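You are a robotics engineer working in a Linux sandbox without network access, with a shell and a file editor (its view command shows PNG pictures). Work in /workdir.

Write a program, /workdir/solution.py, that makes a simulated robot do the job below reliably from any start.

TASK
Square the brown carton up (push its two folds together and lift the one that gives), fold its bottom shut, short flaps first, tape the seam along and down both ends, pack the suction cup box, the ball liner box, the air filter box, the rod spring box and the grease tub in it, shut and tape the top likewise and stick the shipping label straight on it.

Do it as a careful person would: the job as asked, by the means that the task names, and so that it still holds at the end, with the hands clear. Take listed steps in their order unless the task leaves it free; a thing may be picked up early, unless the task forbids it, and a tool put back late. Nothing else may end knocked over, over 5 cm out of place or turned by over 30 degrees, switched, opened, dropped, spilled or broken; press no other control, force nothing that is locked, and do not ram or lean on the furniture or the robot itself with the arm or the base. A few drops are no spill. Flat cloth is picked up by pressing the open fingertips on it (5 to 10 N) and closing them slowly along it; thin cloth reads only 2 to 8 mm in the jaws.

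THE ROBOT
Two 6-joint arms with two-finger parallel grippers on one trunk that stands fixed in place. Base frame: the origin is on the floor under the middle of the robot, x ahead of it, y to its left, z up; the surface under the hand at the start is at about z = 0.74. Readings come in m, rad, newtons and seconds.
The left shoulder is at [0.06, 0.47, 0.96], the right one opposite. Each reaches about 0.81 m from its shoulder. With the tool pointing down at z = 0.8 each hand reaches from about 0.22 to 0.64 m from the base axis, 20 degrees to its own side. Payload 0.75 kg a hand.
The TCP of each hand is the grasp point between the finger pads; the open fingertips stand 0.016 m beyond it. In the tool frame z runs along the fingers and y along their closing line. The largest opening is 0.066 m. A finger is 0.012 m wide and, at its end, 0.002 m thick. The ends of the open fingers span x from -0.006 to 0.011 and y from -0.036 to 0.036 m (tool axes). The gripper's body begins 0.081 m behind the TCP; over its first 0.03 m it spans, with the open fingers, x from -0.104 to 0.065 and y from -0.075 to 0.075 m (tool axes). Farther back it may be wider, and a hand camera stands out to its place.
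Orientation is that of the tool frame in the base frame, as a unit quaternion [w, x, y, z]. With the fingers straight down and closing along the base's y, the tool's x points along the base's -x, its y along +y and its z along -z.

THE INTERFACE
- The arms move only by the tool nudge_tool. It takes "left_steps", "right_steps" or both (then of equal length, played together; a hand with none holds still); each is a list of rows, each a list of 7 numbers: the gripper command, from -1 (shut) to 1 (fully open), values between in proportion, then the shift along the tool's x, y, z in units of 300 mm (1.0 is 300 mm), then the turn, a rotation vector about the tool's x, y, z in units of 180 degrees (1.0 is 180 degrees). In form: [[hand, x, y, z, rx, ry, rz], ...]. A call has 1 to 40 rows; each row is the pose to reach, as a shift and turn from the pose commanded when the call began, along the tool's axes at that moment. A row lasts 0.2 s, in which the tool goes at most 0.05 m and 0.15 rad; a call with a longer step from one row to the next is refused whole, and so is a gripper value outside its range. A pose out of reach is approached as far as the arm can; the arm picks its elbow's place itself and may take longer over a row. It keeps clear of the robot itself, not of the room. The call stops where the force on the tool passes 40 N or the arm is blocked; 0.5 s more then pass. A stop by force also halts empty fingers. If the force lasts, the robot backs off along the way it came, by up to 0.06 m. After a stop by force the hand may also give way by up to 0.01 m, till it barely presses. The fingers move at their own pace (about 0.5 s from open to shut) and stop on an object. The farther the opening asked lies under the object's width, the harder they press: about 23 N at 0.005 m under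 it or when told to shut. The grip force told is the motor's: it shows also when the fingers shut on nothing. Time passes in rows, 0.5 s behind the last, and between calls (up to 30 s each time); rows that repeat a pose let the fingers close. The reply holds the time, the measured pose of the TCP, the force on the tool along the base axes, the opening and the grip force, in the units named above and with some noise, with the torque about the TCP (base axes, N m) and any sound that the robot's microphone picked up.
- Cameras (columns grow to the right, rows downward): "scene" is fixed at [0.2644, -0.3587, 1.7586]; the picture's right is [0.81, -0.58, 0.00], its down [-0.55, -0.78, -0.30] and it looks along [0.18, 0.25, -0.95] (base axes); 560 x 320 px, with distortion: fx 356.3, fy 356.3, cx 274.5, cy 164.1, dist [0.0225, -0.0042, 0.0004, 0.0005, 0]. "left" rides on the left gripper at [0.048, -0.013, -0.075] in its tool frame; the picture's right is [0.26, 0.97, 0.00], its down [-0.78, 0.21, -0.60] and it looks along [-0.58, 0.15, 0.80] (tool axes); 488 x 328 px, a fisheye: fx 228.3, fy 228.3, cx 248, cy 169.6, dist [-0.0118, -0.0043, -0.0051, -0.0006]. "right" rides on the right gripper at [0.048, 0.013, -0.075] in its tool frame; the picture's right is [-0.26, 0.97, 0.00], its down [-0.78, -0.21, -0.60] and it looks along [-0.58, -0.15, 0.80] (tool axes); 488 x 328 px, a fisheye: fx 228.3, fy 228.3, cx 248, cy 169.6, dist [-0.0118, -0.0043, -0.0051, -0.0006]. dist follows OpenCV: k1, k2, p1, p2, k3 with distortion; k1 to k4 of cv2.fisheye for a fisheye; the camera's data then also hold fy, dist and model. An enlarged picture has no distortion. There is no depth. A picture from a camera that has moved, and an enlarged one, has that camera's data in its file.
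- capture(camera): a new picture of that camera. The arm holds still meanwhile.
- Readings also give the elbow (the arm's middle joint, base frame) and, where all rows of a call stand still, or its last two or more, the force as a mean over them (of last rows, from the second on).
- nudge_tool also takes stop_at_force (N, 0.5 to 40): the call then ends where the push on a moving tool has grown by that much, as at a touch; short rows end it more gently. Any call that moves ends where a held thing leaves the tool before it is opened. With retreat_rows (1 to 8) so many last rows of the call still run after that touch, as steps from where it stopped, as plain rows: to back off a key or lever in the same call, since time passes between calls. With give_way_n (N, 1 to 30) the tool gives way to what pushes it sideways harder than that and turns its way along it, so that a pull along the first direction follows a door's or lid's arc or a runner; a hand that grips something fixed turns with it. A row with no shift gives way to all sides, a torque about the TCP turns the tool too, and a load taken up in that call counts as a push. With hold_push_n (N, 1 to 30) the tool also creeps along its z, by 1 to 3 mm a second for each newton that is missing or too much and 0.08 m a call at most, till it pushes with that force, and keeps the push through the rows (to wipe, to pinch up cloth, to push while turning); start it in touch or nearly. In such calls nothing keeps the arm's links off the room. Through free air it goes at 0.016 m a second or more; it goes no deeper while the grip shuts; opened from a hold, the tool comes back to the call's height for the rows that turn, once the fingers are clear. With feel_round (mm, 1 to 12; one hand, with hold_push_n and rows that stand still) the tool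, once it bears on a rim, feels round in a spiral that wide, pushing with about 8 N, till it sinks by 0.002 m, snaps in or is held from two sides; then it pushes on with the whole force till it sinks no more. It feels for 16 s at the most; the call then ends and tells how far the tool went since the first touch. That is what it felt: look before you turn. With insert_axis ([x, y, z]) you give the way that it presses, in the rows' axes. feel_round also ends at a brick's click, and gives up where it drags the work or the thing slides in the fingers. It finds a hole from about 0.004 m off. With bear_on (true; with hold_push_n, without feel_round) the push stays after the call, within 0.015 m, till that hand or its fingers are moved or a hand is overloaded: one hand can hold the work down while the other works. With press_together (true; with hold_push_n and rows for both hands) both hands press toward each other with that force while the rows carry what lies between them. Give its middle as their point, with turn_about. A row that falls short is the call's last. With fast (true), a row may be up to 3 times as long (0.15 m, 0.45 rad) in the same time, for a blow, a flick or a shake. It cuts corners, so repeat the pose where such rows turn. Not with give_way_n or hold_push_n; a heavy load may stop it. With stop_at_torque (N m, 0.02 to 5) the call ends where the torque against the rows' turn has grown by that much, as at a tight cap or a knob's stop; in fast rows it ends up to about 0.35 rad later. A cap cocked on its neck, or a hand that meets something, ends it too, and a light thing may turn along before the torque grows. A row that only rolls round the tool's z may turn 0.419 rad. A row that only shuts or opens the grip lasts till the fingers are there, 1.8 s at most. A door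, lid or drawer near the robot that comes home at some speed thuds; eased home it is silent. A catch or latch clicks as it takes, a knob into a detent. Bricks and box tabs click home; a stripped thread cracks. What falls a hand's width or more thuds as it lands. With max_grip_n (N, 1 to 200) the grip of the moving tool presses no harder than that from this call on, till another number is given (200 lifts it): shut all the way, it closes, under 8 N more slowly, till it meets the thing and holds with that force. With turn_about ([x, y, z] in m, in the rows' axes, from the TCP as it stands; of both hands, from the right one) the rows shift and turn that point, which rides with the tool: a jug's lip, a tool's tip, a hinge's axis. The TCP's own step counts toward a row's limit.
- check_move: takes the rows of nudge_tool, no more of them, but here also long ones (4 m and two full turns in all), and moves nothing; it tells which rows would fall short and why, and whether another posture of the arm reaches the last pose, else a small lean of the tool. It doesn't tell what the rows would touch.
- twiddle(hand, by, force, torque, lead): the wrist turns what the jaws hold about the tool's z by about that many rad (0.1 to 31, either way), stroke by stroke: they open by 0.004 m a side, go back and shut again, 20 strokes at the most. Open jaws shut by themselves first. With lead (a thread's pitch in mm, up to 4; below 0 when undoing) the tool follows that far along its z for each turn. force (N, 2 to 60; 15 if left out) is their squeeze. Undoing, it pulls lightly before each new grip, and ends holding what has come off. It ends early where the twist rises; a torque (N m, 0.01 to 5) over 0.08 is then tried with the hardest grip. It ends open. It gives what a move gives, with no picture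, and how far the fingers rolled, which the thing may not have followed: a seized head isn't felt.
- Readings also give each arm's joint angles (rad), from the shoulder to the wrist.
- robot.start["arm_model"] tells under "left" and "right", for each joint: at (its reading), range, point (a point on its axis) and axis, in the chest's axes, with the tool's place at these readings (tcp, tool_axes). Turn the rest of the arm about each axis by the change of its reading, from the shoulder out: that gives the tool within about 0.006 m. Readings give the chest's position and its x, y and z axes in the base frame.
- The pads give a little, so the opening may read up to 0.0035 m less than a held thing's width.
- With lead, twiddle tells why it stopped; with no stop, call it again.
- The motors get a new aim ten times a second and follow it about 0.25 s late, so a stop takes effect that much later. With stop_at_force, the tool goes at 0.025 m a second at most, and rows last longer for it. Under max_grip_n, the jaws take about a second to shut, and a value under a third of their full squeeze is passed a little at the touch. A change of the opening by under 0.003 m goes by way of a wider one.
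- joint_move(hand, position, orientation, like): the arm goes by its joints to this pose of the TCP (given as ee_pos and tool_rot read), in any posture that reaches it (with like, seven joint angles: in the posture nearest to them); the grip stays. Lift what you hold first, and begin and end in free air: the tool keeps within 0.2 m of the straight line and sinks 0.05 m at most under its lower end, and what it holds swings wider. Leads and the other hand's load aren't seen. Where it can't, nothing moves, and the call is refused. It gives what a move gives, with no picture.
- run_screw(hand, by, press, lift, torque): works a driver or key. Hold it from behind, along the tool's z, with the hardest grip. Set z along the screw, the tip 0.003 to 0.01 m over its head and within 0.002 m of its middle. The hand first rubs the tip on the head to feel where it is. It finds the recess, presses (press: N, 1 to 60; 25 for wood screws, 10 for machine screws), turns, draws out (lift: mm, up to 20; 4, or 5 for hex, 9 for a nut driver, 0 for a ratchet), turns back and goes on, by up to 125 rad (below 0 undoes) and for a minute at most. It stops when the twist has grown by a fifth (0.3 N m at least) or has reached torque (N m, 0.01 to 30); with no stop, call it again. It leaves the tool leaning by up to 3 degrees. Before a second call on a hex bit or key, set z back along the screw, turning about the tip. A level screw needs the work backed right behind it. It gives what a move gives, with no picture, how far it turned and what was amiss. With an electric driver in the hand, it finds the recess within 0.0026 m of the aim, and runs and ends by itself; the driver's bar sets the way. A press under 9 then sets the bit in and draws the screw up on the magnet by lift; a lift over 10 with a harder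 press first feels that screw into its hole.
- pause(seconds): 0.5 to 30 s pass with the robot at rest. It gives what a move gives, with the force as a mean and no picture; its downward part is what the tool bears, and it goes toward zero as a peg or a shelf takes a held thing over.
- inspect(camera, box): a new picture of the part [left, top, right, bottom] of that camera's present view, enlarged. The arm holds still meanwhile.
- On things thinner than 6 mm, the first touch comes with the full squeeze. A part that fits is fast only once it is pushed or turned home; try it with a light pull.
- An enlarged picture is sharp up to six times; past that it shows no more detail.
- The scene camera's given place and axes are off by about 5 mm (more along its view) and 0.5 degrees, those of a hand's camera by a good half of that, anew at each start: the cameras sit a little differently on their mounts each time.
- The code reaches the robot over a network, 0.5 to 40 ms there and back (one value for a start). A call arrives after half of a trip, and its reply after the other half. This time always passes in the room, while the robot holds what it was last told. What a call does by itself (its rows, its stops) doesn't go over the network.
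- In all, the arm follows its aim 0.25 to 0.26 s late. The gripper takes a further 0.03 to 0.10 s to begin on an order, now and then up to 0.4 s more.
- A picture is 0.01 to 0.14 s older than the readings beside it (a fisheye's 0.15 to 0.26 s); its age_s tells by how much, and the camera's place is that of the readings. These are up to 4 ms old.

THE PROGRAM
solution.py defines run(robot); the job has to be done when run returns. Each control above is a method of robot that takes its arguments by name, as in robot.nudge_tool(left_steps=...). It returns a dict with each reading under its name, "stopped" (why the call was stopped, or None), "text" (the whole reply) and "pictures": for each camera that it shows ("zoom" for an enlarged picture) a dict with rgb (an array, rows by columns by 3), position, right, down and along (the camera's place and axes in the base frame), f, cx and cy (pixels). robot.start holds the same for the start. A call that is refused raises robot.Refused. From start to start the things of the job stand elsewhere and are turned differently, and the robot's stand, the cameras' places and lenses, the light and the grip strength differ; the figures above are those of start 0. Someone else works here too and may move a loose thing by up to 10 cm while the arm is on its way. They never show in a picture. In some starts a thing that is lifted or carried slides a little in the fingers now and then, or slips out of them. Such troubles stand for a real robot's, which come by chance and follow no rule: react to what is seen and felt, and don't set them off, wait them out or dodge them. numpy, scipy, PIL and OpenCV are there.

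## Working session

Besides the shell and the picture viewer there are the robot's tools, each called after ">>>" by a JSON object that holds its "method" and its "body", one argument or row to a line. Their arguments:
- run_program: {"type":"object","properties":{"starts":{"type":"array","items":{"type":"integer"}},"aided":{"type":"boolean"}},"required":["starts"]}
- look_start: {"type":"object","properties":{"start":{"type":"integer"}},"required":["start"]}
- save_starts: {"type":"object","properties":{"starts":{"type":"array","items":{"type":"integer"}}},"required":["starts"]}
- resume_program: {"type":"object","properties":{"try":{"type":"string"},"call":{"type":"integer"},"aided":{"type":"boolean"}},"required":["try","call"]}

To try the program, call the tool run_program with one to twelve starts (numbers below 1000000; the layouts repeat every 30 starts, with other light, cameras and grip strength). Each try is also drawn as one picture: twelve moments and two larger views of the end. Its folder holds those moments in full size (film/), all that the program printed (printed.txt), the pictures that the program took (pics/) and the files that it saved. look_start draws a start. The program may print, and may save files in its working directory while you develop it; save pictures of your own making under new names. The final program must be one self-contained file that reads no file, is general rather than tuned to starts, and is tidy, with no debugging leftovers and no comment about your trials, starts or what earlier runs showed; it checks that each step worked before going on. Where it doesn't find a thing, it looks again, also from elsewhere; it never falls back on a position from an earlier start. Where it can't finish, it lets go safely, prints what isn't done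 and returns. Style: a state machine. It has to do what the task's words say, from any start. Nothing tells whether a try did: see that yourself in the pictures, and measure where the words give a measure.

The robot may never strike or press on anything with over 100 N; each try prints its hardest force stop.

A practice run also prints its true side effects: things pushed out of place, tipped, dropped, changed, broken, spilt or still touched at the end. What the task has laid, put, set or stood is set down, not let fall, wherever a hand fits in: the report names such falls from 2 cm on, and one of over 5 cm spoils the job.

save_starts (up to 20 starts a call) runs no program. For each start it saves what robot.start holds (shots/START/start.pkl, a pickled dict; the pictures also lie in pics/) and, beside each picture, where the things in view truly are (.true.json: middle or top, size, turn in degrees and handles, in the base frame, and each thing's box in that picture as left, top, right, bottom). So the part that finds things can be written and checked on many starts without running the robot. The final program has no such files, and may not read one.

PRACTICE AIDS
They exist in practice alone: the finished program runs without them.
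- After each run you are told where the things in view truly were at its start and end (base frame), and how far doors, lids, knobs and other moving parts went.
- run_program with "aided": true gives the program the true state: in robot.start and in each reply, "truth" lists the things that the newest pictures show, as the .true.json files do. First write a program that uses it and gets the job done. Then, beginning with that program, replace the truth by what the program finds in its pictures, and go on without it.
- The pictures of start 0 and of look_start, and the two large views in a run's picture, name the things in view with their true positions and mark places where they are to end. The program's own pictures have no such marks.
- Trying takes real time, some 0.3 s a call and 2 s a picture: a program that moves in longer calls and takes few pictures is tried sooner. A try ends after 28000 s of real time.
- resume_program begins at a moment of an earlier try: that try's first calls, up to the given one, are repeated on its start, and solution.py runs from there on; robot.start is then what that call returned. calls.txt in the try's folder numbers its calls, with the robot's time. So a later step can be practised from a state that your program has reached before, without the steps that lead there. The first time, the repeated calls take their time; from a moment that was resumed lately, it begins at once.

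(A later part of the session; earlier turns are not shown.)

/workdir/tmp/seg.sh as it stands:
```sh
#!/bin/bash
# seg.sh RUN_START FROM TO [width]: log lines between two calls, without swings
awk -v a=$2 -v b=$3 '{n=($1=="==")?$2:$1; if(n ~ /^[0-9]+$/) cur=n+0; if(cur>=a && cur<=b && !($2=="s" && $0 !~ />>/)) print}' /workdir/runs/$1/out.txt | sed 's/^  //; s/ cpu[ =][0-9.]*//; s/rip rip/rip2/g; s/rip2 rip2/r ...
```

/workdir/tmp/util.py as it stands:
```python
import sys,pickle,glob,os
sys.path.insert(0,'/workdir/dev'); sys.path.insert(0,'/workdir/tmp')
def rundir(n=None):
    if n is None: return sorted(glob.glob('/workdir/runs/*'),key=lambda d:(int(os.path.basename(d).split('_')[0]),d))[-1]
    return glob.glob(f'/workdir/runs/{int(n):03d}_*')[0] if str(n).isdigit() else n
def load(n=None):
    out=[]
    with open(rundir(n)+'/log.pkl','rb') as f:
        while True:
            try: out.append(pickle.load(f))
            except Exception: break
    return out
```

```bash
cd /workdir; tmp/seg.sh 070_start1 130 400 190
```

```text
130 SEE flat carton (299 -27) yaw -74.7 angle 2 ERR (1 -5) -0.7 true bb0 bw178 q 0.64
== 130 slide_flat t=155
== 130 square_up t=155
134 m L (293 -14 771) lag(-1 -2 1) F(1 -2 1) w66 | R (410 -421 771) lag(3 0 1) F(0 -1 2) w66 
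135 m L (294 -13 760) lag(-1 -2 2) F(1 -2 2) w66 
136 m L (294 -13 743) lag(-1 -2 4) F(-2 6 8) w66 
137 m L (294 -13 743) lag(-1 -2 8) F(-6 14 14) w66 
138 m L (293 -12 743) lag(-1 -1 -1) F(0 -2 -3) w66 
139 m R (408 -421 759) lag(0 0 1) F(0 0 2) w66 
140 m R (407 -421 741) lag(-0 1 2) F(-2 -1 11) w66 
141 m R (407 -421 741) lag(-0 1 6) F(-7 -2 21) w66 
142 m R (407 -421 741) lag(-0 1 -1) F(4 2 -3) w66 
143 m L (294 -12 743) lag(-0 -1 2) F(0 1 4) w66 
144 m L (299 -22 743) lag(1 1 2) F(-6 16 11) w66 | R (403 -409 741) lag(-0 -0 1) F(4 -10 -2) w66 >> C(288 -146 825)106
145 m L (299 -23 743) lag(1 0 2) F(-7 23 12) w66 | R (402 -406 772) lag(-0 -2 1) F(4 -14 -2) w66 >> C(288 -148 824)106 lw13
146 m L (299 -24 743) lag(1 0 2) F(-6 21 12) w66 | R (401 -398 798) lag(-0 3 2) F(3 -12 -1) w66 >> lw23
147 m L (336 -131 757) lag(6 9 -8) F(-4 17 4) w65 | R (389 -333 896) lag(3 7 13) F(-2 -3 20) w66 >> C(325 -260 834)105 lw109
148 m L (291 -7 847) lag(-2 -3 2) F(2 -5 -3) w66 | R (374 -291 867) lag(2 2 4) F(-0 -2 4) w66 >> C(325 -267 823)104 lw128
149 m R (372 -277 854) lag(7 -8 13) F(-8 -11 23) w66 >> lw135
150 m R (390 -353 893) lag(1 0 2) F(3 3 2) w66 >> lw103
151 m R (393 -372 940) lag(-0 0 -0) F(-0 1 -3) w66 >> C(323 -268 823)103 lw84
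== 151 stand_up t=194
153 SEE opened carton (340 -147) yaw -78.1 angle 84 ERR (-2 -5) -1.1 true lw83 lb-0 lt-0 bb0 bw97 rb0 rw83 bt0 q 0.64
154 s L (298 -15 925) lag(-1 -1 0) F(1 -2 -3) w66 >> rb0
158 s R (399 -422 901) lag(0 1 0) F(0 1 2) w66 >> rt0
159 m L (338 -129 822) lag(-0 1 1) F(-3 6 3) w66 | R (396 -414 822) lag(-1 -1 1) F(-3 -0 2) w0 
160 m L (346 -156 822) lag(2 2 1) F(-8 23 6) w66 | R (396 -391 823) lag(5 -7 2) F(9 -15 -3) w0 >> C(328 -280 824)103 lw89
161 m L (382 1 882) lag(-2 3 -3) F(-7 13 2) w66 | R (436 -234 886) lag(1 -6 1) F(-2 -11 2) w0 >> C(409 -114 933)102 lw92
162 m L (382 0 868) lag(-2 3 -3) F(-8 13 2) w66 | R (436 -234 870) lag(1 -6 0) F(-0 -12 2) w0 >> C(409 -115 918)102
163 m L (378 25 869) lag(-0 -1 -2) F(5 -4 -4) w66 | R (439 -255 870) lag(-1 1 -0) F(-5 0 2) w0 >> C(408 -113 916)102
164 m L (376 41 950) lag(1 -0 -0) F(4 -3 -3) w66 | R (443 -270 950) lag(-0 1 0) F(0 0 -4) w0 
== 164 fold_short t=219
165 SEE carton (407 -117) yaw 101 skew -1 flaps [ 0.  0. -1.  0.] ERR (-1 -4) -1.1 true rb0 lb-0 lw90 rw90 lt-0 rt0 bb0 fb0 q 0.55
171 m L (396 24 980) lag(-0 1 2) F(1 -1 3) w0 | R (449 -253 980) lag(1 -0 2) F(1 1 2) w0 
172 m L (416 -54 907) lag(7 -0 9) F(1 -1 6) w0 | R (440 -178 903) lag(5 -2 5) F(1 -1 6) w0 >> C(410 -113 916)102 lb104 lw89 rb109
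173 m L (407 -46 886) lag(0 -8 14) F(5 -10 5) w0 | R (436 -185 876) lag(-1 7 5) F(1 2 4) w0 >> C(407 -109 916)102 lb126 rb137
174 m L (408 -48 951) lag(1 -1 1) F(6 -9 1) w0 | R (435 -182 949) lag(-1 0 -1) F(1 2 -3) w0 >> lb68 rb72
175 m L (403 -23 1023) lag(-1 0 -3) F(-0 0 -3) w0 | R (441 -203 1024) lag(1 2 -2) F(2 1 -3) w0 
176 s L (332 359 1036) lag(1 -1 3) F(3 -2 2) w0 >> TEAL(386 360 791)-90/0
177 s R (331 -459 1065) lag(1 0 1) F(4 1 1) w0 >> TEAL(385 362 750)-91/0
178 SEE carton (406 -113) yaw 101 skew -1 flaps [68. 72. -1.  0.] ERR (-0 -5) -0.9 true rb72 rw88 fb0 lw88 q 0.59
== 178 fold_long t=243
179 SEE carton (407 -113) yaw 101 skew -2 flaps [68. 72.  0. -2.] ERR (1 -5) -0.6 true rb72 rw88 fb0 lw88 q 0.59
181 s R (324 -131 1041) lag(-0 -1 -1) F(-4 -5 -3) w0 >> TEAL(386 360 791)-90/0
182 m R (327 -128 970) lag(1 2 2) F(-1 -0 1) w50 
183 m R (328 -127 969) lag(1 2 1) F(-0 1 6) w2 >> C(410 -108 916)102
184 m R (355 -203 970) lag(-0 1 -0) F(5 4 1) w2 >> C(404 -130 917)147
185 m R (355 -205 969) lag(0 -0 -1) F(4 4 1) w40 >> C(406 -128 916)147
186 m R (353 -206 1046) lag(-1 1 -0) F(2 1 -2) w40 
187 s R (331 -460 1064) lag(1 0 1) F(4 0 2) w40 >> TEAL(385 362 750)-91/0
188 SEE carton (407 -134) yaw 146 skew -4 flaps [68. 72.  1. -2.] ERR (1 -6) -0.9 true fb-1 rb72 rw88 lb67 q 0.63
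189 s R (392 -109 1035) lag(-1 -0 0) F(-6 -5 -2) w40 >> TEAL(386 360 791)-90/0
192 m L (334 12 984) lag(-2 1 -3) F(-2 5 1) w40 | R (393 -107 946) lag(-1 1 1) F(-1 0 2) w66 
193 m L (376 -16 971) lag(-1 1 -1) F(-3 5 0) w40 | R (393 -106 899) lag(-1 3 4) F(0 1 5) w66 >> C(408 -130 916)147 lb97 rb100
194 m L (376 -16 971) lag(-0 1 -1) F(-4 7 -0) w2 
195 m L (356 -47 953) lag(1 2 4) F(-2 9 4) w2 >> bb50
196 m L (357 -49 954) lag(2 1 7) F(-1 7 4) w3 | R (403 -117 919) lag(-4 1 -7) F(-1 1 -6) w66 >> C(411 -131 919)147 lb85 rb94
197 m R (440 -141 1000) lag(-0 -1 -1) F(-7 -4 -2) w66 >> C(417 -129 921)149 rb89
198 m L (353 -55 934) lag(4 2 5) F(1 7 4) w2 | R (447 -128 1016) lag(-0 -1 2) F(-8 -6 -4) w0 >> C(414 -128 918)148 bb76 lb88
199 m R (447 -129 948) lag(-1 -2 -1) F(8 7 0) w0 
200 m R (449 -127 936) lag(1 -0 9) F(-0 -2 4) w0 >> bb78
201 m L (350 -58 935) lag(-0 -2 2) F(1 -6 -2) w12 
202 m L (300 -42 934) lag(0 -1 -2) F(2 -7 -4) w12 
203 m R (450 -125 922) lag(3 2 10) F(1 1 10) w0 >> C(416 -125 916)148 bb90
204 m L (227 -112 989) lag(-1 1 -1) F(1 7 0) w40 >> bt3
205 m L (277 -143 973) lag(-0 3 1) F(-1 9 -0) w40 
206 m L (278 -143 973) lag(1 4 1) F(-2 8 1) w2 >> fb-3
207 m L (309 -104 936) lag(4 1 5) F(-1 0 4) w2 >> C(420 -129 916)150 fb74
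208 m R (456 -117 976) lag(1 -2 2) F(-7 -7 -3) w0 >> C(417 -131 916)149 bb53
209 m R (456 -117 976) lag(1 -1 2) F(-5 -6 -2) w66 
210 m R (433 -147 938) lag(1 4 11) F(5 5 5) w66 >> C(415 -133 916)148 bb71
211 m L (304 -106 935) lag(-1 -1 2) F(-0 -2 3) w12 
212 m L (273 -65 935) lag(1 -0 -0) F(2 -6 -4) w12 
213 m R (434 -146 924) lag(2 4 18) F(-3 -1 14) w65 >> bb86 fb90
214 m L (243 -39 1011) lag(2 1 0) F(1 -2 -2) w12 >> bt-0
215 SEE carton (415 -137) yaw 150 skew -4 flaps [90. 90. 90. 90.] ERR (1 -3) 1.6 true bb86 fb90 rb90 lb90 bw91 lw89 bt-0 ft1 q 0.64
218 m L (356 -103 944) lag(1 -2 2) F(-5 11 -2) w66 
219 m L (356 -104 926) lag(1 -3 24) F(-4 0 16) w66 >> C(413 -136 916)148 bb90
220 m R (378 -231 1023) lag(2 3 -1) F(4 5 1) w66 >> ft4
== 220 take_gun t=322
222 SEE tape gun (527 -525 772) yaw -6.0 q 0.00
225 m R (452 -542 798) lag(1 1 -1) F(1 0 2) w55 
226 has_moved False
227 m R (450 -543 797) lag(-1 -1 -1) F(1 0 1) w55 
228 m R (447 -542 753) lag(-3 -0 -1) F(-1 1 2) w55 
229 m R (447 -542 752) lag(-3 0 -1) F(-2 -0 2) w55 
230 m R (449 -543 752) lag(-1 -0 -1) F(-2 0 2) w22 
231 m R (567 -547 909) lag(-5 -2 -3) F(-8 1 -4) w22 >> GUN(613 -514 902)13/29
232 m R (568 -544 1009) lag(-3 0 -6) F(5 -1 -4) w22 >> GUN(612 -513 998)11/32
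== 232 tape t=339
234 m R (344 -322 1030) lag(-1 -4 -3) F(2 4 -5) w22 >> GUN(367 -363 1024)-43/100
235 m R (348 -313 987) lag(-0 -2 -8) F(-0 -4 -4) w22 >> GUN(371 -354 987)-47/91
236 m R (348 -313 987) lag(0 -2 -7) F(0 -2 -4) w22 
SEAT Seat(droop=50.25, along=-0.19925, across=-0.008249999999999999) {'name': 'red tape gun', 'centre': [0.371, -0.354, 0.987], 'size': [0.307, 0.125, 0.058], 'yaw': -47.0, 'tilt': 90, 'foot
238 SEE carton (412 -142) yaw 148 skew -1 flaps [90. 90. 90. 90.] ERR (-1 -5) 0.1 true lb90 lw88 fb89 bb90 bw92 rb90 lt-0 q 0.61
239 m R (489 -250 1322) lag(5 -1 -7) F(-6 -0 -12) w22 >> GUN(515 -268 1287)4/104
240 m R (568 -224 1166) lag(1 -5 -6) F(-8 -4 -10) w22 >> GUN(583 -244 1128)-30/90
241 m R (568 -219 1173) lag(1 -1 0) F(-8 -4 -11) w22 >> GUN(584 -239 1135)-23/91
242 m R (553 -206 1057) lag(-0 4 2) F(-0 2 -1) w22 >> GUN(570 -226 1020)-24/91
243 m R (516 -193 1054) lag(17 -16 -1) F(14 0 -3) w22 >> GUN(534 -216 1019)-28/91
245 m R (507 -181 1122) lag(5 -3 5) F(8 2 2) w22 rip2 >> GUN(525 -203 1086)-24/92
246 m R (452 -145 1123) lag(1 2 6) F(5 3 2) w22 >> GUN(470 -167 1086)-25/92
247 m L (376 27 983) lag(0 -0 1) F(4 -6 0) w66 snap rip 
250 m L (442 -100 947) lag(3 -1 3) F(1 -1 2) w0 
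251 m L (444 -104 929) lag(5 -3 30) F(3 -4 14) w0 
253 m R (231 -8 1088) lag(-1 2 5) F(1 -6 -1) w22 rip4 rip2 rip >> GUN(261 -43 1071)-30/91
254 m R (134 48 980) lag(-2 -0 -1) F(3 -6 -3) w22 >> GUN(165 12 991)-31/90
255 m R (160 31 977) lag(-15 5 -4) F(-6 10 -7) w22 rip >> GUN(192 -5 987)-30/90
256 m R (161 30 928) lag(-14 5 -1) F(-3 -1 -1) w22 rip2 >> C(415 -135 916)148 GUN(192 -5 938)-30/91
257 m R (169 28 1113) lag(-6 3 -5) F(-1 2 -7) w22 snap >> GUN(200 -8 1102)-31/90
258 m R (377 -99 1227) lag(-4 4 1) F(-4 -5 -10) w22 >> GUN(399 -127 1195)-30/91
259 m L (440 -99 995) lag(1 1 -4) F(0 1 -3) w0 
260 m R (322 -181 1358) lag(-4 6 0) F(-1 1 -8) w22 >> GUN(352 -201 1323)4/107
262 m R (557 -542 966) lag(1 3 2) F(0 0 -2) w22 >> GUN(604 -514 949)7/41
263 m R (458 -539 760) lag(8 4 6) F(2 1 1) w22 >> GUN(511 -518 774)-1/2
264 m R (456 -539 758) lag(6 3 5) F(-1 0 1) w50 >> GUN(510 -518 769)-3/0
265 m R (454 -540 878) lag(3 2 4) F(-0 1 -2) w50 
== 265 turn_over t=443
266 s L (331 359 1036) lag(1 -1 2) F(3 -2 2) w0 >> TEAL(387 355 771)-89/0 ft1
267 SEE carton (416 -141) yaw 148 skew -2 flaps [90. 90. 90. 90.] ERR (2 -6) -0.3 true rw88 ft1 rt0 rb90 fb89 q 0.51
273 m L (301 -67 855) lag(0 1 0) F(0 -2 2) w0 | R (532 -215 858) lag(0 -1 3) F(-12 -4 -1) w66 
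274 m L (313 -86 855) lag(-13 -2 0) F(-8 13 4) w0 | R (521 -218 855) lag(14 -20 0) F(17 -0 -0) w66 >> C(413 -148 916)148
275 m L (364 -50 916) lag(1 3 -9) F(-3 2 -3) w0 | R (475 -268 922) lag(11 -26 -2) F(11 -8 -1) w66 >> C(419 -155 973)118
277 m L (368 -47 916) lag(5 6 -9) F(-2 4 -2) w0 | R (474 -266 921) lag(10 -24 -3) F(11 -8 -2) w66 >> C(382 -165 875)115
278 m L (342 -67 834) lag(-2 4 -5) F(-5 13 3) w0 | R (488 -262 842) lag(12 -23 3) F(-2 -8 2) w66 >> C(388 -178 793)125
279 m L (340 -66 801) lag(-4 4 -6) F(-5 12 2) w0 | R (488 -260 808) lag(12 -21 1) F(4 -6 2) w66 >> C(412 -162 758)126
280 m L (326 -46 808) lag(1 -0 -1) F(1 -6 -4) w0 | R (496 -263 811) lag(0 1 2) F(-8 -1 1) w66 >> C(412 -152 749)127
281 m L (320 -37 925) lag(2 1 -4) F(0 2 -3) w0 | R (501 -272 928) lag(-0 -0 -2) F(0 -0 -3) w66 
== 281 spread t=474
282 SEE carton (411 -158) yaw 126 skew 2 flaps [ 0.  0.  0. -5.] ERR (-1 -6) -1.2 true rt1 lt-0 lw88 rw88 ft1 bt-0 lb90 rb90 q 0.47
290 m L (424 -74 913) lag(1 -1 10) F(2 -2 6) w0 | R (330 -144 904) lag(1 2 1) F(0 1 4) w0 
291 m L (481 -38 848) lag(-3 -9 16) F(1 -3 8) w0 | R (273 -188 835) lag(5 2 3) F(2 0 7) w0 >> C(409 -154 749)125 bt-103 ft-90
292 m L (479 -40 827) lag(4 -4 16) F(2 -2 7) w0 | R (279 -182 813) lag(2 1 2) F(-2 -5 7) w0 >> bt-134 ft-115
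293 m L (465 -41 890) lag(-0 -0 -2) F(10 -9 0) w0 | R (284 -178 890) lag(-2 -1 -1) F(-1 -0 -4) w0 >> bt-70 ft-59
294 m L (464 -41 965) lag(-2 1 -6) F(-6 6 -3) w0 | R (286 -177 971) lag(1 0 -1) F(-0 1 -3) w0 
296 SEE carton (409 -160) yaw 126 skew 1 flaps [  0.   0. -63. -72.] ERR (-1 -7) -0.4 true ft-59 lt-0 lw88 rt1 fb89 lb90 bt-70 bw92 q 0.56
== 296 pack t=498
297 SEE suction cup box (343 76 760) yaw 76 ERR (1 -3 0) -0 tilt 0 q 0.00
SHIFT suction cup box left Grasp(turn=180, lean=0, roll=0) (340 50 760)
300 m L (343 77 804) lag(-0 -1 2) F(-0 -1 2) w66 >> TEAL(386 360 791)-90/0
301 has_moved False
302 m L (343 77 802) lag(-0 -0 -0) F(2 -2 2) w66 
303 m L (344 78 764) lag(0 -0 2) F(0 -2 2) w66 
304 m L (344 78 764) lag(0 -0 2) F(3 -2 6) w53 
305 m L (341 80 829) lag(-2 2 -3) F(0 1 -4) w53 >> CUP(341 81 825)-104/1
306 m L (348 42 904) lag(-1 2 -3) F(-1 0 -4) w53 >> CUP(347 44 901)-149/8
307 m L (342 51 832) lag(-1 -0 1) F(-1 2 1) w53 >> CUP(340 53 828)-150/0
308 m L (341 51 831) lag(-1 -0 -0) F(-2 4 0) w53 
309 m L (341 52 830) lag(-2 1 -1) F(-5 7 0) w53 
310 m L (342 50 781) lag(-1 -1 0) F(1 -2 1) w53 >> CUP(340 53 777)-149/1
311 m L (343 49 764) lag(0 -2 3) F(-1 1 7) w53 >> CUP(341 51 760)-149/0
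312 m L (342 50 760) lag(-0 -1 -1) F(0 -2 3) w66 
313 m L (341 51 826) lag(-1 -0 -5) F(-0 0 -3) w66 
315 s L (331 358 1036) lag(1 -2 2) F(4 -2 2) w66 >> TEAL(387 355 771)-89/0
316 SEE suction cup box (342 48 760) yaw 30 ERR (1 -3 0) -1 tilt 0 q 0.00
317 SEE carton (409 -159) yaw 126 skew 1 flaps [  0.   0. -63. -72.] ERR (-1 -6) -0.5 true bt-70 rt1 bw92 rw88 q 0.58
320 s R (348 55 838) lag(-1 2 4) F(-1 -1 2) w0 >> TEAL(386 360 791)-90/0
321 m R (348 53 808) lag(-1 1 4) F(0 1 3) w66 
322 has_moved False
323 m R (349 53 803) lag(-0 1 -0) F(0 1 2) w66 
324 m R (347 50 760) lag(-2 -2 -3) F(-2 -5 2) w66 
325 m R (347 51 760) lag(-2 -1 -3) F(-1 -1 2) w53 
326 m R (346 52 825) lag(-2 -0 -9) F(0 1 -4) w53 >> CUP(341 53 825)-149/0
327 m R (350 62 1007) lag(-3 1 -8) F(-0 2 -2) w53 >> CUP(345 63 1006)-150/17 TEAL(385 362 750)-91/0
328 m R (455 -226 966) lag(2 0 -5) F(6 5 -0) w53 >> CUP(454 -218 964)127/1
329 m R (454 -227 861) lag(1 -1 -3) F(1 0 2) w53 >> CUP(453 -218 859)126/1
330 m R (454 -229 862) lag(1 -2 -3) F(2 -1 1) w53 
331 m R (453 -228 795) lag(-0 -2 0) F(1 -1 1) w53 >> CUP(452 -219 792)126/0
332 m R (453 -228 776) lag(0 -2 1) F(1 0 3) w53 >> CUP(452 -219 773)126/1
333 m R (452 -228 775) lag(-1 -2 0) F(-0 -1 2) w63 >> CUP(452 -219 768)127/1
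334 m R (453 -227 969) lag(-0 -0 -2) F(1 1 -2) w63 
== 334 pack t=550
335 SEE ball liner box (373 166 755) yaw 140 ERR (2 -3 0) -0 tilt 0 q 0.00
SHIFT ball liner box left Grasp(turn=180, lean=0, roll=0) (340 50 755)
337 m L (371 167 793) lag(0 -1 1) F(0 -1 2) w60 
338 has_moved False
339 m L (370 167 792) lag(-1 0 -0) F(0 -2 1) w60 
340 m L (371 167 753) lag(-0 0 1) F(1 -1 2) w60 
341 m L (370 167 753) lag(-1 -0 1) F(3 -4 7) w38 
342 m L (368 169 819) lag(-2 2 -3) F(-0 0 -4) w38 >> LINE(369 172 821)50/0
343 m L (351 41 896) lag(1 2 -2) F(-5 7 -1) w38 >> LINE(350 44 898)-59/8
344 m L (344 51 825) lag(2 0 4) F(-1 2 1) w38 >> LINE(343 54 827)-60/1
345 m L (344 51 824) lag(2 0 3) F(0 1 0) w38 
346 m L (343 52 819) lag(1 1 -2) F(-2 4 1) w38 >> LINE(342 55 822)-60/0
347 m L (341 52 770) lag(-1 0 -1) F(1 -1 2) w38 >> LINE(340 54 772)-60/0
348 m L (341 53 753) lag(-1 1 2) F(-0 2 7) w38 >> LINE(340 55 755)-59/0
349 m L (340 53 748) lag(-2 2 -3) F(-1 0 2) w60 
350 m L (339 53 814) lag(-3 2 -7) F(-0 0 -4) w60 
353 SEE ball liner box (343 53 755) yaw 30 ERR (3 -2 0) -2 tilt 0 q 0.00
354 SEE carton (409 -160) yaw 125 skew 2 flaps [  0.   0. -63. -72.] ERR (-1 -7) -0.6 true rt1 ft-59 bt-70 lt-0 bw92 rb90 bb90 fb89 q 0.61
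356 s R (348 56 823) lag(-1 -1 0) F(-4 -9 0) w63 >> TEAL(386 360 791)-90/0
357 m R (349 57 798) lag(-0 -0 4) F(-1 -2 2) w60 
358 has_moved False
359 m R (349 56 791) lag(-1 -0 -2) F(-3 -4 1) w60 
360 m R (350 57 753) lag(1 0 -0) F(1 0 2) w60 
361 m R (350 58 753) lag(1 1 -1) F(-0 -0 3) w38 
362 m R (348 57 813) lag(-1 -0 -10) F(-1 0 -3) w38 >> LINE(337 55 816)-59/1
363 m R (353 72 907) lag(-2 3 -8) F(1 2 -3) w38 >> LINE(343 70 908)-58/8 TEAL(387 355 771)-89/0
365 m R (378 -102 1117) lag(3 3 -2) F(5 5 3) w38 >> LINE(386 -108 1118)36/28 TEAL(385 362 750)-91/0
366 m R (397 -89 970) lag(2 -1 -0) F(-2 -2 0) w38 >> LINE(405 -94 972)37/11
367 m R (398 -88 855) lag(4 -0 -2) F(0 -0 2) w38 >> LINE(406 -93 857)36/11
368 m R (394 -88 852) lag(-0 0 -6) F(3 2 0) w38 >> LINE(402 -93 854)37/11
369 m R (394 -88 789) lag(-0 0 1) F(1 0 2) w38 >> LINE(402 -93 791)37/11
370 m R (393 -88 768) lag(-1 0 0) F(-0 -0 1) w38 >> LINE(401 -93 770)37/11
371 m R (393 -88 768) lag(-1 0 0) F(0 -1 2) w48 >> C(411 -153 749)126 LINE(403 -91 763)37/1
372 m R (392 -89 969) lag(-2 -0 -2) F(1 1 -3) w48 
== 372 pack t=609
373 SEE air filter box (264 176 760) yaw -2 ERR (3 -3 0) -2 tilt 0 q 0.00
SHIFT air filter box left Grasp(turn=180, lean=0, roll=0) (340 50 760)
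375 s L (267 176 832) lag(0 0 0) F(0 -1 2) w60 >> TEAL(387 355 771)-89/0
376 m L (265 176 802) lag(-1 0 0) F(2 -1 3) w62 >> TEAL(386 360 791)-90/0
377 has_moved False
378 m L (265 177 801) lag(-1 1 -1) F(0 -0 2) w62 >> TEAL(385 362 750)-91/0
379 m L (267 175 762) lag(0 -1 0) F(0 -1 2) w62 
380 m L (266 175 761) lag(-0 -0 -1) F(0 -1 5) w41 
381 m L (265 178 830) lag(-2 2 -2) F(-1 1 -4) w41 >> FILT(260 181 829)-91/0
382 m L (275 163 884) lag(0 -0 -3) F(-1 -0 -3) w41 >> FILT(270 166 883)-91/8 TEAL(387 355 771)-89/0
384 m L (340 50 831) lag(0 2 -0) F(-4 8 0) w41 >> FILT(341 57 829)-179/0
385 m L (340 49 831) lag(0 2 -0) F(-4 7 -0) w41 
386 m L (341 47 831) lag(1 -0 -0) F(-4 7 0) w41 
387 m L (341 47 784) lag(1 -0 3) F(1 -1 2) w41 >> FILT(341 55 783)-179/0
388 m L (340 47 762) lag(0 -0 1) F(0 2 2) w41 >> FILT(341 55 760)-179/0
389 m L (341 47 761) lag(1 -1 0) F(2 -2 1) w62 
390 m L (339 48 828) lag(-1 0 -3) F(-0 1 -4) w62 
393 SEE air filter box (342 51 760) yaw 90 ERR (1 -4 0) -0 tilt 0 q 0.00
394 SEE carton (411 -159) yaw 126 skew 2 flaps [  0.   0. -63. -72.] ERR (0 -6) -0.3 true lt-0 ft-59 bt-70 lw88 bw92 lb90 fb89 bb90 q 0.62
396 s R (348 60 1015) lag(0 -0 2) F(-5 -9 -4) w48 >> TEAL(385 362 750)-91/0
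397 s R (343 49 833) lag(2 -2 1) F(-4 -10 -0) w48 >> TEAL(386 360 791)-90/0
398 m R (344 51 807) lag(2 0 5) F(0 0 2) w62 
399 has_moved False
400 m R (343 49 800) lag(1 -1 -2) F(-2 -4 1) w62 
```

```bash
cd /workdir; for s in 0 1 3 5 8 9 10 12 17; do echo "-- $s"; grep -E "SEAT|^tape:|^== [0-9]+ tape" -A1 runs/070_start$s/out.txt | grep -E "SEAT|^tape:|SEE carton" | sed "s/{'name.*'centre'/ /; s/'size.*'yaw'//; s/, 'foot.*//; s/ flaps.*ERR/ ERR/; s/ true.* q / q /; s/999*[0-9]*//g; s/0000[0-9]*//g" | cut -c1-130; done
```

```text
-- 0
  SEAT Seat(droop=48.0, along=-0.18175, across=0.0025)  : [0.445, -0.182, 1.048], : -49.0, 'tilt': 91
  239 SEE carton (433 -126) yaw 141 skew 1 ERR (2 5) -0.2 q 0.36 cpu 0.7
tape: stopped in row 8 (left hand): the force on the tool passed its limit at 40 N (the readings are from after the stop); the com
-- 1
  SEAT Seat(droop=50.25, along=-0.1, across=-0.00824)  : [0.371, -0.354, 0.987], : -47.0, 'tilt': 90
  238 SEE carton (412 -142) yaw 148 skew -1 ERR (-1 -5) 0.1 q 0.61 cpu 0.7
-- 3
  SEAT Seat(droop=54.375, along=-0.1965, across=-0.00825)  : [0.45, -0.352, 0.], : -46.0, 'tilt': 91
  333 SEE carton (431 -137) yaw 142 skew -0 ERR (-2 0) 0.3 q 0.53 cpu 0.5
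tape: the tape did not run off the roll
  SEAT Seat(droop=53.625, along=-0.19825, across=-0.00925)  : [0.45, -0.354, 0.], : -47.0, 'tilt': 91
  425 SEE carton (425 -138) yaw 145 skew -1 ERR (-1 -1) -0.1 q 0.55 cpu 0.5
tape: the tape did not run off the roll
-- 5
  SEAT Seat(droop=24.5, along=-0.16624, across=0.00475)  : [0.425, -0.315, 1.007], : -78.0, 'tilt': 81
  234 SEE carton (410 -143) yaw 147 skew -2 ERR (2 1) -0.7 q 0.56 cpu 0.5
tape: the work is out of the right hand's reach
-- 8
-- 9
  SEAT Seat(droop=52.0, along=-0.196, across=-0.0084)  : [0.369, -0.352, 0.], : -47.0, 'tilt': 92
  213 SEE carton (408 -138) yaw 149 skew -1 ERR (-4 -0) 0.5 q 0.60 cpu 0.6
  SEAT Seat(droop=53.375, along=-0.19425, across=-0.00)  : [0.368, -0.271, 0.], : -46.0, 'tilt': 91
  562 SEE carton (426 -168) yaw 127 skew 3 ERR (-5 -3) -0.6 q 0.52 cpu 0.7
tape: the work is out of the right hand's reach
  SEAT Seat(droop=53.625, along=-0.19475, across=-0.0095)  : [0.369, -0.272, 0.], : -46.0, 'tilt': 92
  653 SEE carton (444 -155) yaw 139 skew 2 ERR (-6 0) 0.5 q 0.58 cpu 0.8
-- 10
  SEAT Seat(droop=54.25, along=-0.1965, across=-0.006)  : [0.362, -0.355, 0.], : -46.0, 'tilt': 92
  225 SEE carton (406 -144) yaw 147 skew -1 ERR (7 0) 1.1 q 0.50 cpu 0.6
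  SEAT Seat(droop=51.5, along=-0.198, across=-0.0094)  : [0.36, -0.194, 1.061], : -48.0, 'tilt': 90
  642 SEE carton (455 -172) yaw 134 skew -5 ERR (16 6) 9.6 q 0.40 cpu 0.7
tape: the work is out of the left hand's reach
  SEAT Seat(droop=53.5, along=-0.19175, across=-0.00974)  : [0.361, -0.191, 1.056], : -46.0, 'tilt': 92
  745 SEE carton (471 -173) yaw 127 skew -3 ERR (105 -8) 47.0 q 0.26 cpu 0.7
tape: the work is out of the right hand's reach
-- 12
  SEAT Seat(droop=27.25, along=-0.18525, across=-0.013)  : [0.421, -0.358, 0.], : -85.0, 'tilt': 79
  274 SEE carton (414 -143) yaw 149 skew -1 ERR (2 1) 0.2 q 0.55 cpu 0.6
tape: the tape did not run off the roll
  SEAT Seat(droop=20.0, along=-0.19075, across=-0.001)  : [0.422, -0.357, 0.], : -81.0, 'tilt': 80
  386 SEE carton (436 -149) yaw 151 skew -1 ERR (2 1) 0.5 q 0.52 cpu 0.6
tape: the work is out of the right hand's reach
-- 17
  SEAT Seat(droop=46.5, along=-0.197, across=-0.009)  : [0.41, -0.248, 1.062], : -20.0, 'tilt': 92
  251 SEE carton (404 -142) yaw 148 skew -2 ERR (3 1) -0.5 q 0.52 cpu 0.7
  SEAT Seat(droop=49.25, along=-0.1, across=-0.01125)  : [0.442, -0.28, 1.059], : -48.0, 'tilt': 91
  591 SEE carton (424 -187) yaw 132 skew 2 ERR (13 -11) -0.3 q 0.48 cpu 0.6
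tape: the work is out of the left hand's reach
```

```bash
cd /workdir; cat > tmp/g1.py <<'E'
from off import *
for s in (0,1,3,5,8,9,10,12,17):
    L=load(f'/workdir/runs/070_start{s}')
    out=[]
    for k,(n,a,r) in enumerate(L):
        if 'right_grip_width' in r and 0.019<r['right_grip_width']<0.024:
            T={t['name']:t for t in r.get('truth') or []}
            out.append((k,r['right_grasp_force'],T.get('red tape gun',{}).get('tilt')))
    print(s,' '.join(f'{k}:{f:.0f}/{t}' for k,f,t in out[:7]))
E
cd tmp; python3 g1.py; cd ..; tmp/seg.sh 070_start9 492 556 130 | grep -E "==|SEE|C\(" | sed 's/ lag([^)]*)//g; s/ true.*//'
```

```text
0 231:23/0 232:23/38 233:23/31 234:22/115 235:23/118 236:23/91 237:23/91
1 230:32/0 231:31/29 232:32/32 233:31/104 234:31/100 235:32/91 236:32/90
3 326:23/0 327:23/43 328:23/34 329:23/107 330:23/92 331:24/91 334:23/87
5 224:33/0 225:33/6 226:33/10 227:33/73 228:34/80 229:33/80 231:32/81
8 
9 205:28/0 206:28/42 207:27/33 208:28/104 209:28/101 210:27/92 211:28/92
10 217:23/0 218:22/43 219:22/33 220:22/27 221:22/108 222:22/92 223:21/92
12 266:33/0 267:33/3 268:33/6 269:33/77 270:33/86 271:33/79 272:32/79
17 244:24/0 245:25/28 246:25/29 247:26/110 248:25/92 249:25/92 252:25/91
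493 SEE carton (417 -159) yaw 127 skew 1 flaps [65. 70.  9.  1.] ERR (-5 -4) 1.2
502 SEE carton (417 -159) yaw 127 skew 1 flaps [65. 70.  9.  1.] ERR (-5 -4) 1.2
511 SEE carton (417 -159) yaw 127 skew 1 flaps [65. 70.  9.  1.] ERR (-5 -4) 1.1
516 m L (418 -38 897) F(-3 5 2) w40 | R (411 -127 823) F(-1 1 4) w66 >> C(423 -157 749)126 CUP(462 -222 76
519 m L (392 -58 872) F(-1 4 3) w0 | R (419 -140 850) F(-1 1 -3) w66 >> C(427 -162 749)126 CUP(466 -228 76
528 m L (293 -133 898) F(-3 8 2) w40 >> C(431 -165 749)128 CUP(471 -230 768)-52/1 FILT(403 -189 764)-143/1 SPRI(364 -
538 SEE carton (427 -169) yaw 128 skew 2 flaps [90. 90. 90. 90.] ERR (-4 -3) -0.5
== 542 take_gun t=871
545 SEE tape gun (471 -469 772) yaw 9.6 q 0.00
== 555 tape t=889
```

```bash
cd /workdir; tmp/seg.sh 070_start9 480 503 110 | sed 's/ true.*//; s/CUP.*//'; tmp/seg.sh 070_start17 515 535 110 | sed 's/ true.*//; s/CUP.*//'
```

```text
480 m L (376 -78 946) lag(0 -1 -3) F(4 -9 0) w0 | R (483 -227 947) lag(-2 -0 -3) F(0 1 -2) w0 
483 SEE carton (417 -160) yaw 127 skew 1 flaps [65. 70.  9.  1.] ERR (-5 -5) 1.4
== 483 fold_long t=769
484 SEE carton (417 -159) yaw 127 skew 1 flaps [65. 70.  9.  1.] ERR (-5 -4) 1.2
486 s R (356 -207 1042) lag(1 0 -0) F(5 4 2) w0 >> TEAL(387 405 771)-89/0
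487 m R (356 -208 970) lag(2 0 2) F(2 -1 2) w50 
488 m R (355 -208 967) lag(2 0 -1) F(-1 1 1) w0 
489 m R (382 -200 970) lag(-1 -0 0) F(-6 -4 -2) w0 
490 m R (383 -200 971) lag(-0 -0 1) F(-4 -2 -1) w40 
491 m R (384 -199 1045) lag(1 -1 -2) F(-3 -2 -3) w40 
492 s R (331 -460 1065) lag(0 0 2) F(4 0 3) w40 >> TEAL(385 412 750)-91/0
493 SEE carton (417 -159) yaw 127 skew 1 flaps [65. 70.  9.  1.] ERR (-5 -4) 1.2
495 s R (353 -208 1041) lag(-0 -1 -1) F(-5 -4 -3) w40 >> TEAL(387 405 771)-89/0
496 m R (354 -208 969) lag(1 0 1) F(1 0 2) w50 
497 m R (354 -208 967) lag(1 -0 -1) F(1 -0 1) w0 
498 m R (382 -200 970) lag(-1 1 -0) F(-5 -3 -1) w0 
499 m R (382 -200 970) lag(-1 1 -0) F(-4 -4 -2) w40 
500 m R (383 -201 1044) lag(-0 -1 -3) F(-1 -0 -3) w40 
501 s R (331 -459 1066) lag(0 1 2) F(4 2 3) w40 >> TEAL(385 412 750)-91/0
502 SEE carton (417 -159) yaw 127 skew 1 flaps [65. 70.  9.  1.] ERR (-5 -4) 1.2
515 SEE carton (404 -169) yaw 127 skew 1 flaps [65. 73.  9.  0.] ERR (0 -4) 0.1
517 s R (340 -218 1043) lag(1 -1 1) F(5 4 2) w0 >> TEAL(437 405 771)-89/0
518 m R (340 -218 968) lag(1 -0 -0) F(0 1 2) w50 
519 m R (340 -218 966) lag(0 -0 -2) F(1 1 2) w0 
520 m R (381 -201 968) lag(-2 0 -2) F(-5 -4 -2) w0 
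521 m R (381 -201 968) lag(-1 0 -2) F(-3 -2 -0) w40 
522 m R (382 -200 1045) lag(-1 1 -2) F(-2 -0 -2) w40 >> TEAL(436 410 791)-90/0
523 s R (331 -459 1066) lag(0 1 2) F(4 1 3) w40 >> TEAL(435 412 750)-91/0
524 SEE carton (404 -169) yaw 127 skew 1 flaps [65. 73. 10.  0.] ERR (0 -4) 0.3
526 s R (339 -218 1041) lag(-1 -0 -1) F(-4 -4 -3) w40 >> TEAL(436 410 791)-90/0
527 m R (340 -218 969) lag(0 -0 1) F(0 1 3) w50 
528 m R (340 -218 967) lag(0 -0 -1) F(-0 0 1) w0 
529 m R (382 -201 969) lag(0 0 -1) F(-5 -4 -2) w0 
530 m R (382 -201 969) lag(0 -0 -1) F(-5 -4 -2) w40 
531 m R (382 -201 1045) lag(-0 -1 -2) F(-1 -1 -4) w40 
532 s R (331 -459 1065) lag(0 1 2) F(3 2 2) w40 >> TEAL(435 412 750)-91/0
533 SEE carton (404 -169) yaw 127 skew 1 flaps [65. 73. 10.  0.] ERR (0 -4) 0.3
535 s R (339 -218 1041) lag(-1 -0 -1) F(-5 -5 -2) w40 >> TEAL(436 410 791)-90/0
```

```bash
cd /workdir; cat > tmp/seg.sh <<'E'
#!/bin/bash
# seg.sh RUN_START FROM TO [width]: log lines between two calls, without swings
awk -v a=$2 -v b=$3 '{n=($1=="==")?$2:$1; if(n ~ /^[0-9]+$/) cur=n+0; if(cur>=a && cur<=b && !($2=="s" && $0 !~ /C\(/)) print}' /workdir/runs/$1/out.txt | sed -E 's/^  //; s/ cpu[ =][0-9.]*//; s/rip rip/rip2/g; s/rip2 rip2/rip4/g; s/ TEAL\([^)]*\)[-0-9\/]*//; s/ true .* q / q /; s/ lag\(-?[0-3] -?[0-3] -?[0-3]\)//g; s/ F\(-?[0-7] -?[0-7] -?[0-7]\)//g; s/-0/0/g; s/ m / /; s/ >> ?$//; s/ \{.name.*//' | cut -c1-${4:-200}
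E
tmp/seg.sh 070_start3 333 360 150; tmp/seg.sh 070_start3 425 450 150
```

```text
333 SEE carton (431 -137) yaw 142 skew 0 flaps [90. 90. 90. 90.] ERR (-2 0) 0.3 q 0.53
334 R (576 -232 1160) lag(0 -2 -9) F(-10 -4 -10) w22 >> GUN(588 -258 1128)-56/87
335 R (578 -230 1170) F(-11 -3 -11) w22 >> GUN(591 -255 1138)-48/88
336 R (567 -218 1055) lag(3 2 4) w22 >> GUN(581 -244 1023)-45/89
337 R (530 -194 1053) lag(16 -13 2) F(12 1 -2) w22 >> GUN(545 -223 1023)-46/88
339 R (521 -181 1116) lag(6 2 2) F(9 5 0) w22 >> GUN(535 -208 1084)-45/89
340 R (474 -145 1116) lag(5 1 2) F(8 5 1) w22 >> GUN(488 -172 1084)-45/89
341 L (409 33 981) w66 
344 L (461 -98 948) lag(-1 -1 4) w0 
345 L (464 -103 929) lag(3 -6 29) F(3 -2 12) w0 
347 R (265 12 1082) w22 >> C(433 -135 915)142 GUN(290 -23 1068)-40/89
348 R (178 79 981) F(3 -13 -4) w22 >> GUN(204 41 992)-41/90
349 R (202 57 976) lag(-11 7 -5) F(-4 13 -6) w22 >> C(435 -135 915)142 GUN(229 21 986)-39/90
350 R (202 57 931) lag(-11 6 3) w22 >> GUN(229 21 942)-39/91
351 R (209 54 1114) lag(-4 3 -3) w22 >> GUN(235 17 1105)-40/89
352 R (405 -95 1225) F(-5 -7 -12) w22 >> GUN(423 -126 1198)-42/89
353 L (464 -96 995) lag(3 1 -4) w0 >> C(429 -141 916)142 bb52 lb87
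354 R (379 -132 1298) w22 >> GUN(400 -159 1269)-20/97
356 R (535 -443 1118) lag(3 0 7) w22 >> GUN(571 -413 1112)18/26
357 R (556 -442 968) w22 >> GUN(588 -413 953)21/42
358 R (466 -469 757) lag(13 0 3) w22 >> GUN(508 -441 771)15/2
359 R (466 -469 757) lag(12 0 3) w50 
360 R (465 -470 879) lag(11 -1 5) w50 
tape: the tape did not run off the roll
425 SEE carton (425 -138) yaw 145 skew -1 flaps [90. 90. 90. 90.] ERR (-1 -1) 0.1 q 0.55
426 R (578 -224 1161) lag(2 -1 -10) F(-12 -3 -11) w22 >> C(427 -137 916)145 GUN(590 -251 1127)-54/87
427 R (578 -222 1167) lag(2 1 -4) w22 >> GUN(591 -249 1133)-47/88
428 R (560 -212 1057) lag(-2 1 4) w22 >> GUN(575 -239 1024)-41/89
429 R (525 -194 1054) lag(15 -17 0) F(13 2 -2) w22 >> GUN(541 -223 1022)-42/89
431 R (513 -178 1118) F(9 4 2) w22 >> GUN(529 -205 1084)-39/89
432 R (465 -145 1118) w22 >> C(426 -135 916)145 GUN(481 -172 1084)-39/89
433 L (398 30 981) w66 
436 L (453 -97 948) w0 
437 L (456 -103 929) lag(2 -5 29) F(-2 0 13) w0 
439 R (252 5 1082) w22 >> GUN(279 -31 1067)-36/90
440 R (163 67 980) F(3 -10 -4) w22 >> GUN(192 29 992)-37/90
441 R (186 46 976) lag(-13 4 -5) F(-5 10 -6) w22 >> C(430 -137 915)145 GUN(216 9 986)-36/90
442 R (188 47 931) lag(-11 4 3) w22 >> GUN(218 10 941)-36/90
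443 R (195 46 1115) w22 >> GUN(224 8 1105)-37/89
444 R (395 -96 1224) F(-5 -6 -12) w22 >> GUN(415 -127 1195)-38/89
445 L (456 -95 995) lag(2 2 -4) w0 >> C(426 -142 916)145 bb52
446 R (340 -182 1359) F(1 0 -8) w22 >> GUN(365 -206 1327)-2/106
448 R (563 -440 1045) lag(0 0 4) w22 >> GUN(600 -410 1035)19/33
449 R (569 -439 967) w22 >> GUN(604 -409 952)21/41
450 R (473 -465 758) lag(6 2 4) w22 >> GUN(517 -437 773)14/2
```

```bash
cd /workdir; ls runs/070_start3/ runs/070_start3/film; ls runs/070_start3/pics | tr '\n' ' ' | cut -c1-1500; tmp/seg.sh 070_start3 296 327 130
```

```text
runs/070_start3/:
calls.txt
ck_0.bin
ck_115.bin
ck_169.bin
ck_176.bin
ck_181.bin
ck_188.bin
ck_193.bin
ck_214.bin
ck_226.bin
ck_239.bin
ck_275.bin
ck_316.bin
ck_328.bin
ck_367.bin
ck_408.bin
ck_420.bin
ck_55.bin
ck_7.bin
ck_86.bin
film
film.png
log.pkl
out.txt
pics
printed.txt
solution.py

runs/070_start3/film:
00_0s.png
01_38s.png
02_62s.png
03_95s.png
04_137s.png
05_194s.png
06_243s.png
07_341s.png
08_475s.png
09_621s.png
10_690s.png
11_808s.png
000_left.json 000_left.png 000_right.json 000_right.png 000_scene.json 000_scene.png 003_zoom.json 003_zoom.png 004_zoom.json 004_zoom.png 005_zoom.json 005_zoom.png 006_zoom.json 006_zoom.png 007_zoom.json 007_zoom.png 012_zoom.json 012_zoom.png 015_zoom.json 015_zoom.png 020_zoom.json 020_zoom.png 025_zoom.json 025_zoom.png 031_zoom.json 031_zoom.png 034_zoom.json 034_zoom.png 039_zoom.json 039_zoom.png 043_zoom.json 043_zoom.png 047_zoom.json 047_zoom.png 051_zoom.json 051_zoom.png 057_zoom.json 057_zoom.png 061_zoom.json 061_zoom.png 064_zoom.json 064_zoom.png 066_zoom.json 066_zoom.png 103_zoom.json 103_zoom.png 104_zoom.json 104_zoom.png 105_zoom.json 105_zoom.png 109_left.json 109_left.png 125_zoom.json 125_zoom.png 128_left.json 128_left.png 138_zoom.json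 138_zoom.png 139_zoom.json 139_zoom.png 140_zoom.json 140_zoom.png 143_left.json 143_left.png 161_zoom.json 161_zoom.png 165_right.json 165_right.png 179_zoom.json 179_zoom.png 183_right.json 183_right.png 198_zoom.json 198_zoom.png 207_zoom.json 207_zoom.png 209_zoom.json 209_zoom.png 212_zoom.json 212_zoom.png 220_zoom.json 220_zoom.png 223_zoom.json 223_zoom.png 225_zoom.json 225_zoom.png 250_zoom.json 250_zoom.png 263_zoom.json 263_zoom.png 276_zoom.json 276_zoom.png 277_zoom.json 277_zoom.png 287_zoom.json 287_zoom.png 316_zoom.json 316_zoom.png 325_zoom.json 325_zoom.png 354_zoom.json 354_zoom.png 362_zoom.json 362_zoom.png 366_right.json 366_right.png 377_zoom.json 377_zoom.png 378_zoom.json 378_zoom.png 416_z
296 R (444 -134 933) lag(2 -2 6) w0 >> C(434 -125 918)146 bb70
297 L (344 -58 930) w12 >> C(437 -121 916)147 bb53
298 L (294 -43 935) w12 
299 R (444 -133 914) w0 >> C(438 -119 916)147
300 L (236 -105 989) w40 >> ft0
301 L (281 -143 971) w40 
302 L (281 -143 972) w0 
303 L (302 -112 931) w0 
304 R (451 -124 974) w0 
305 R (451 -124 975) w66 
306 R (429 -152 950) lag(2 3 23) F(2 4 16) w66 >> C(430 -133 918)147 bb67
307 L (303 -111 933) w12 
308 L (272 -71 934) w12 >> bb74 fb3
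309 R (430 -150 920) lag(3 4 14) F(1 3 13) w65 >> C(434 -127 916)147 bb90 fb-2 lb90
310 L (240 -47 1012) w12 >> ft5
311 SEE carton (434 -129) yaw 147 skew -2 flaps [90. 90. 90. 90.] ERR (0 -2) 0.2 q 0.54
314 L (371 -90 945) lag(-4 1 3) F(-4 9 0) w66 
315 L (375 -96 926) lag(0 -4 24) F(-3 1 15) w66 
316 R (371 -235 1023) w66 >> C(431 -139 916)142 fb1
== 316 take_gun t=473
318 SEE tape gun (519 -425 772) yaw 14.6 q 0.00
321 R (454 -468 799) w55 
322 has_moved False
323 R (454 -469 799) w55 
324 R (453 -469 753) w55 
325 R (454 -469 753) w55 
326 R (453 -470 753) w22 >> C(432 -137 916)142
327 R (566 -442 906) lag(-4 -5 -6) F(-8 0 -5) w22 >> GUN(593 -410 891)29/43
```

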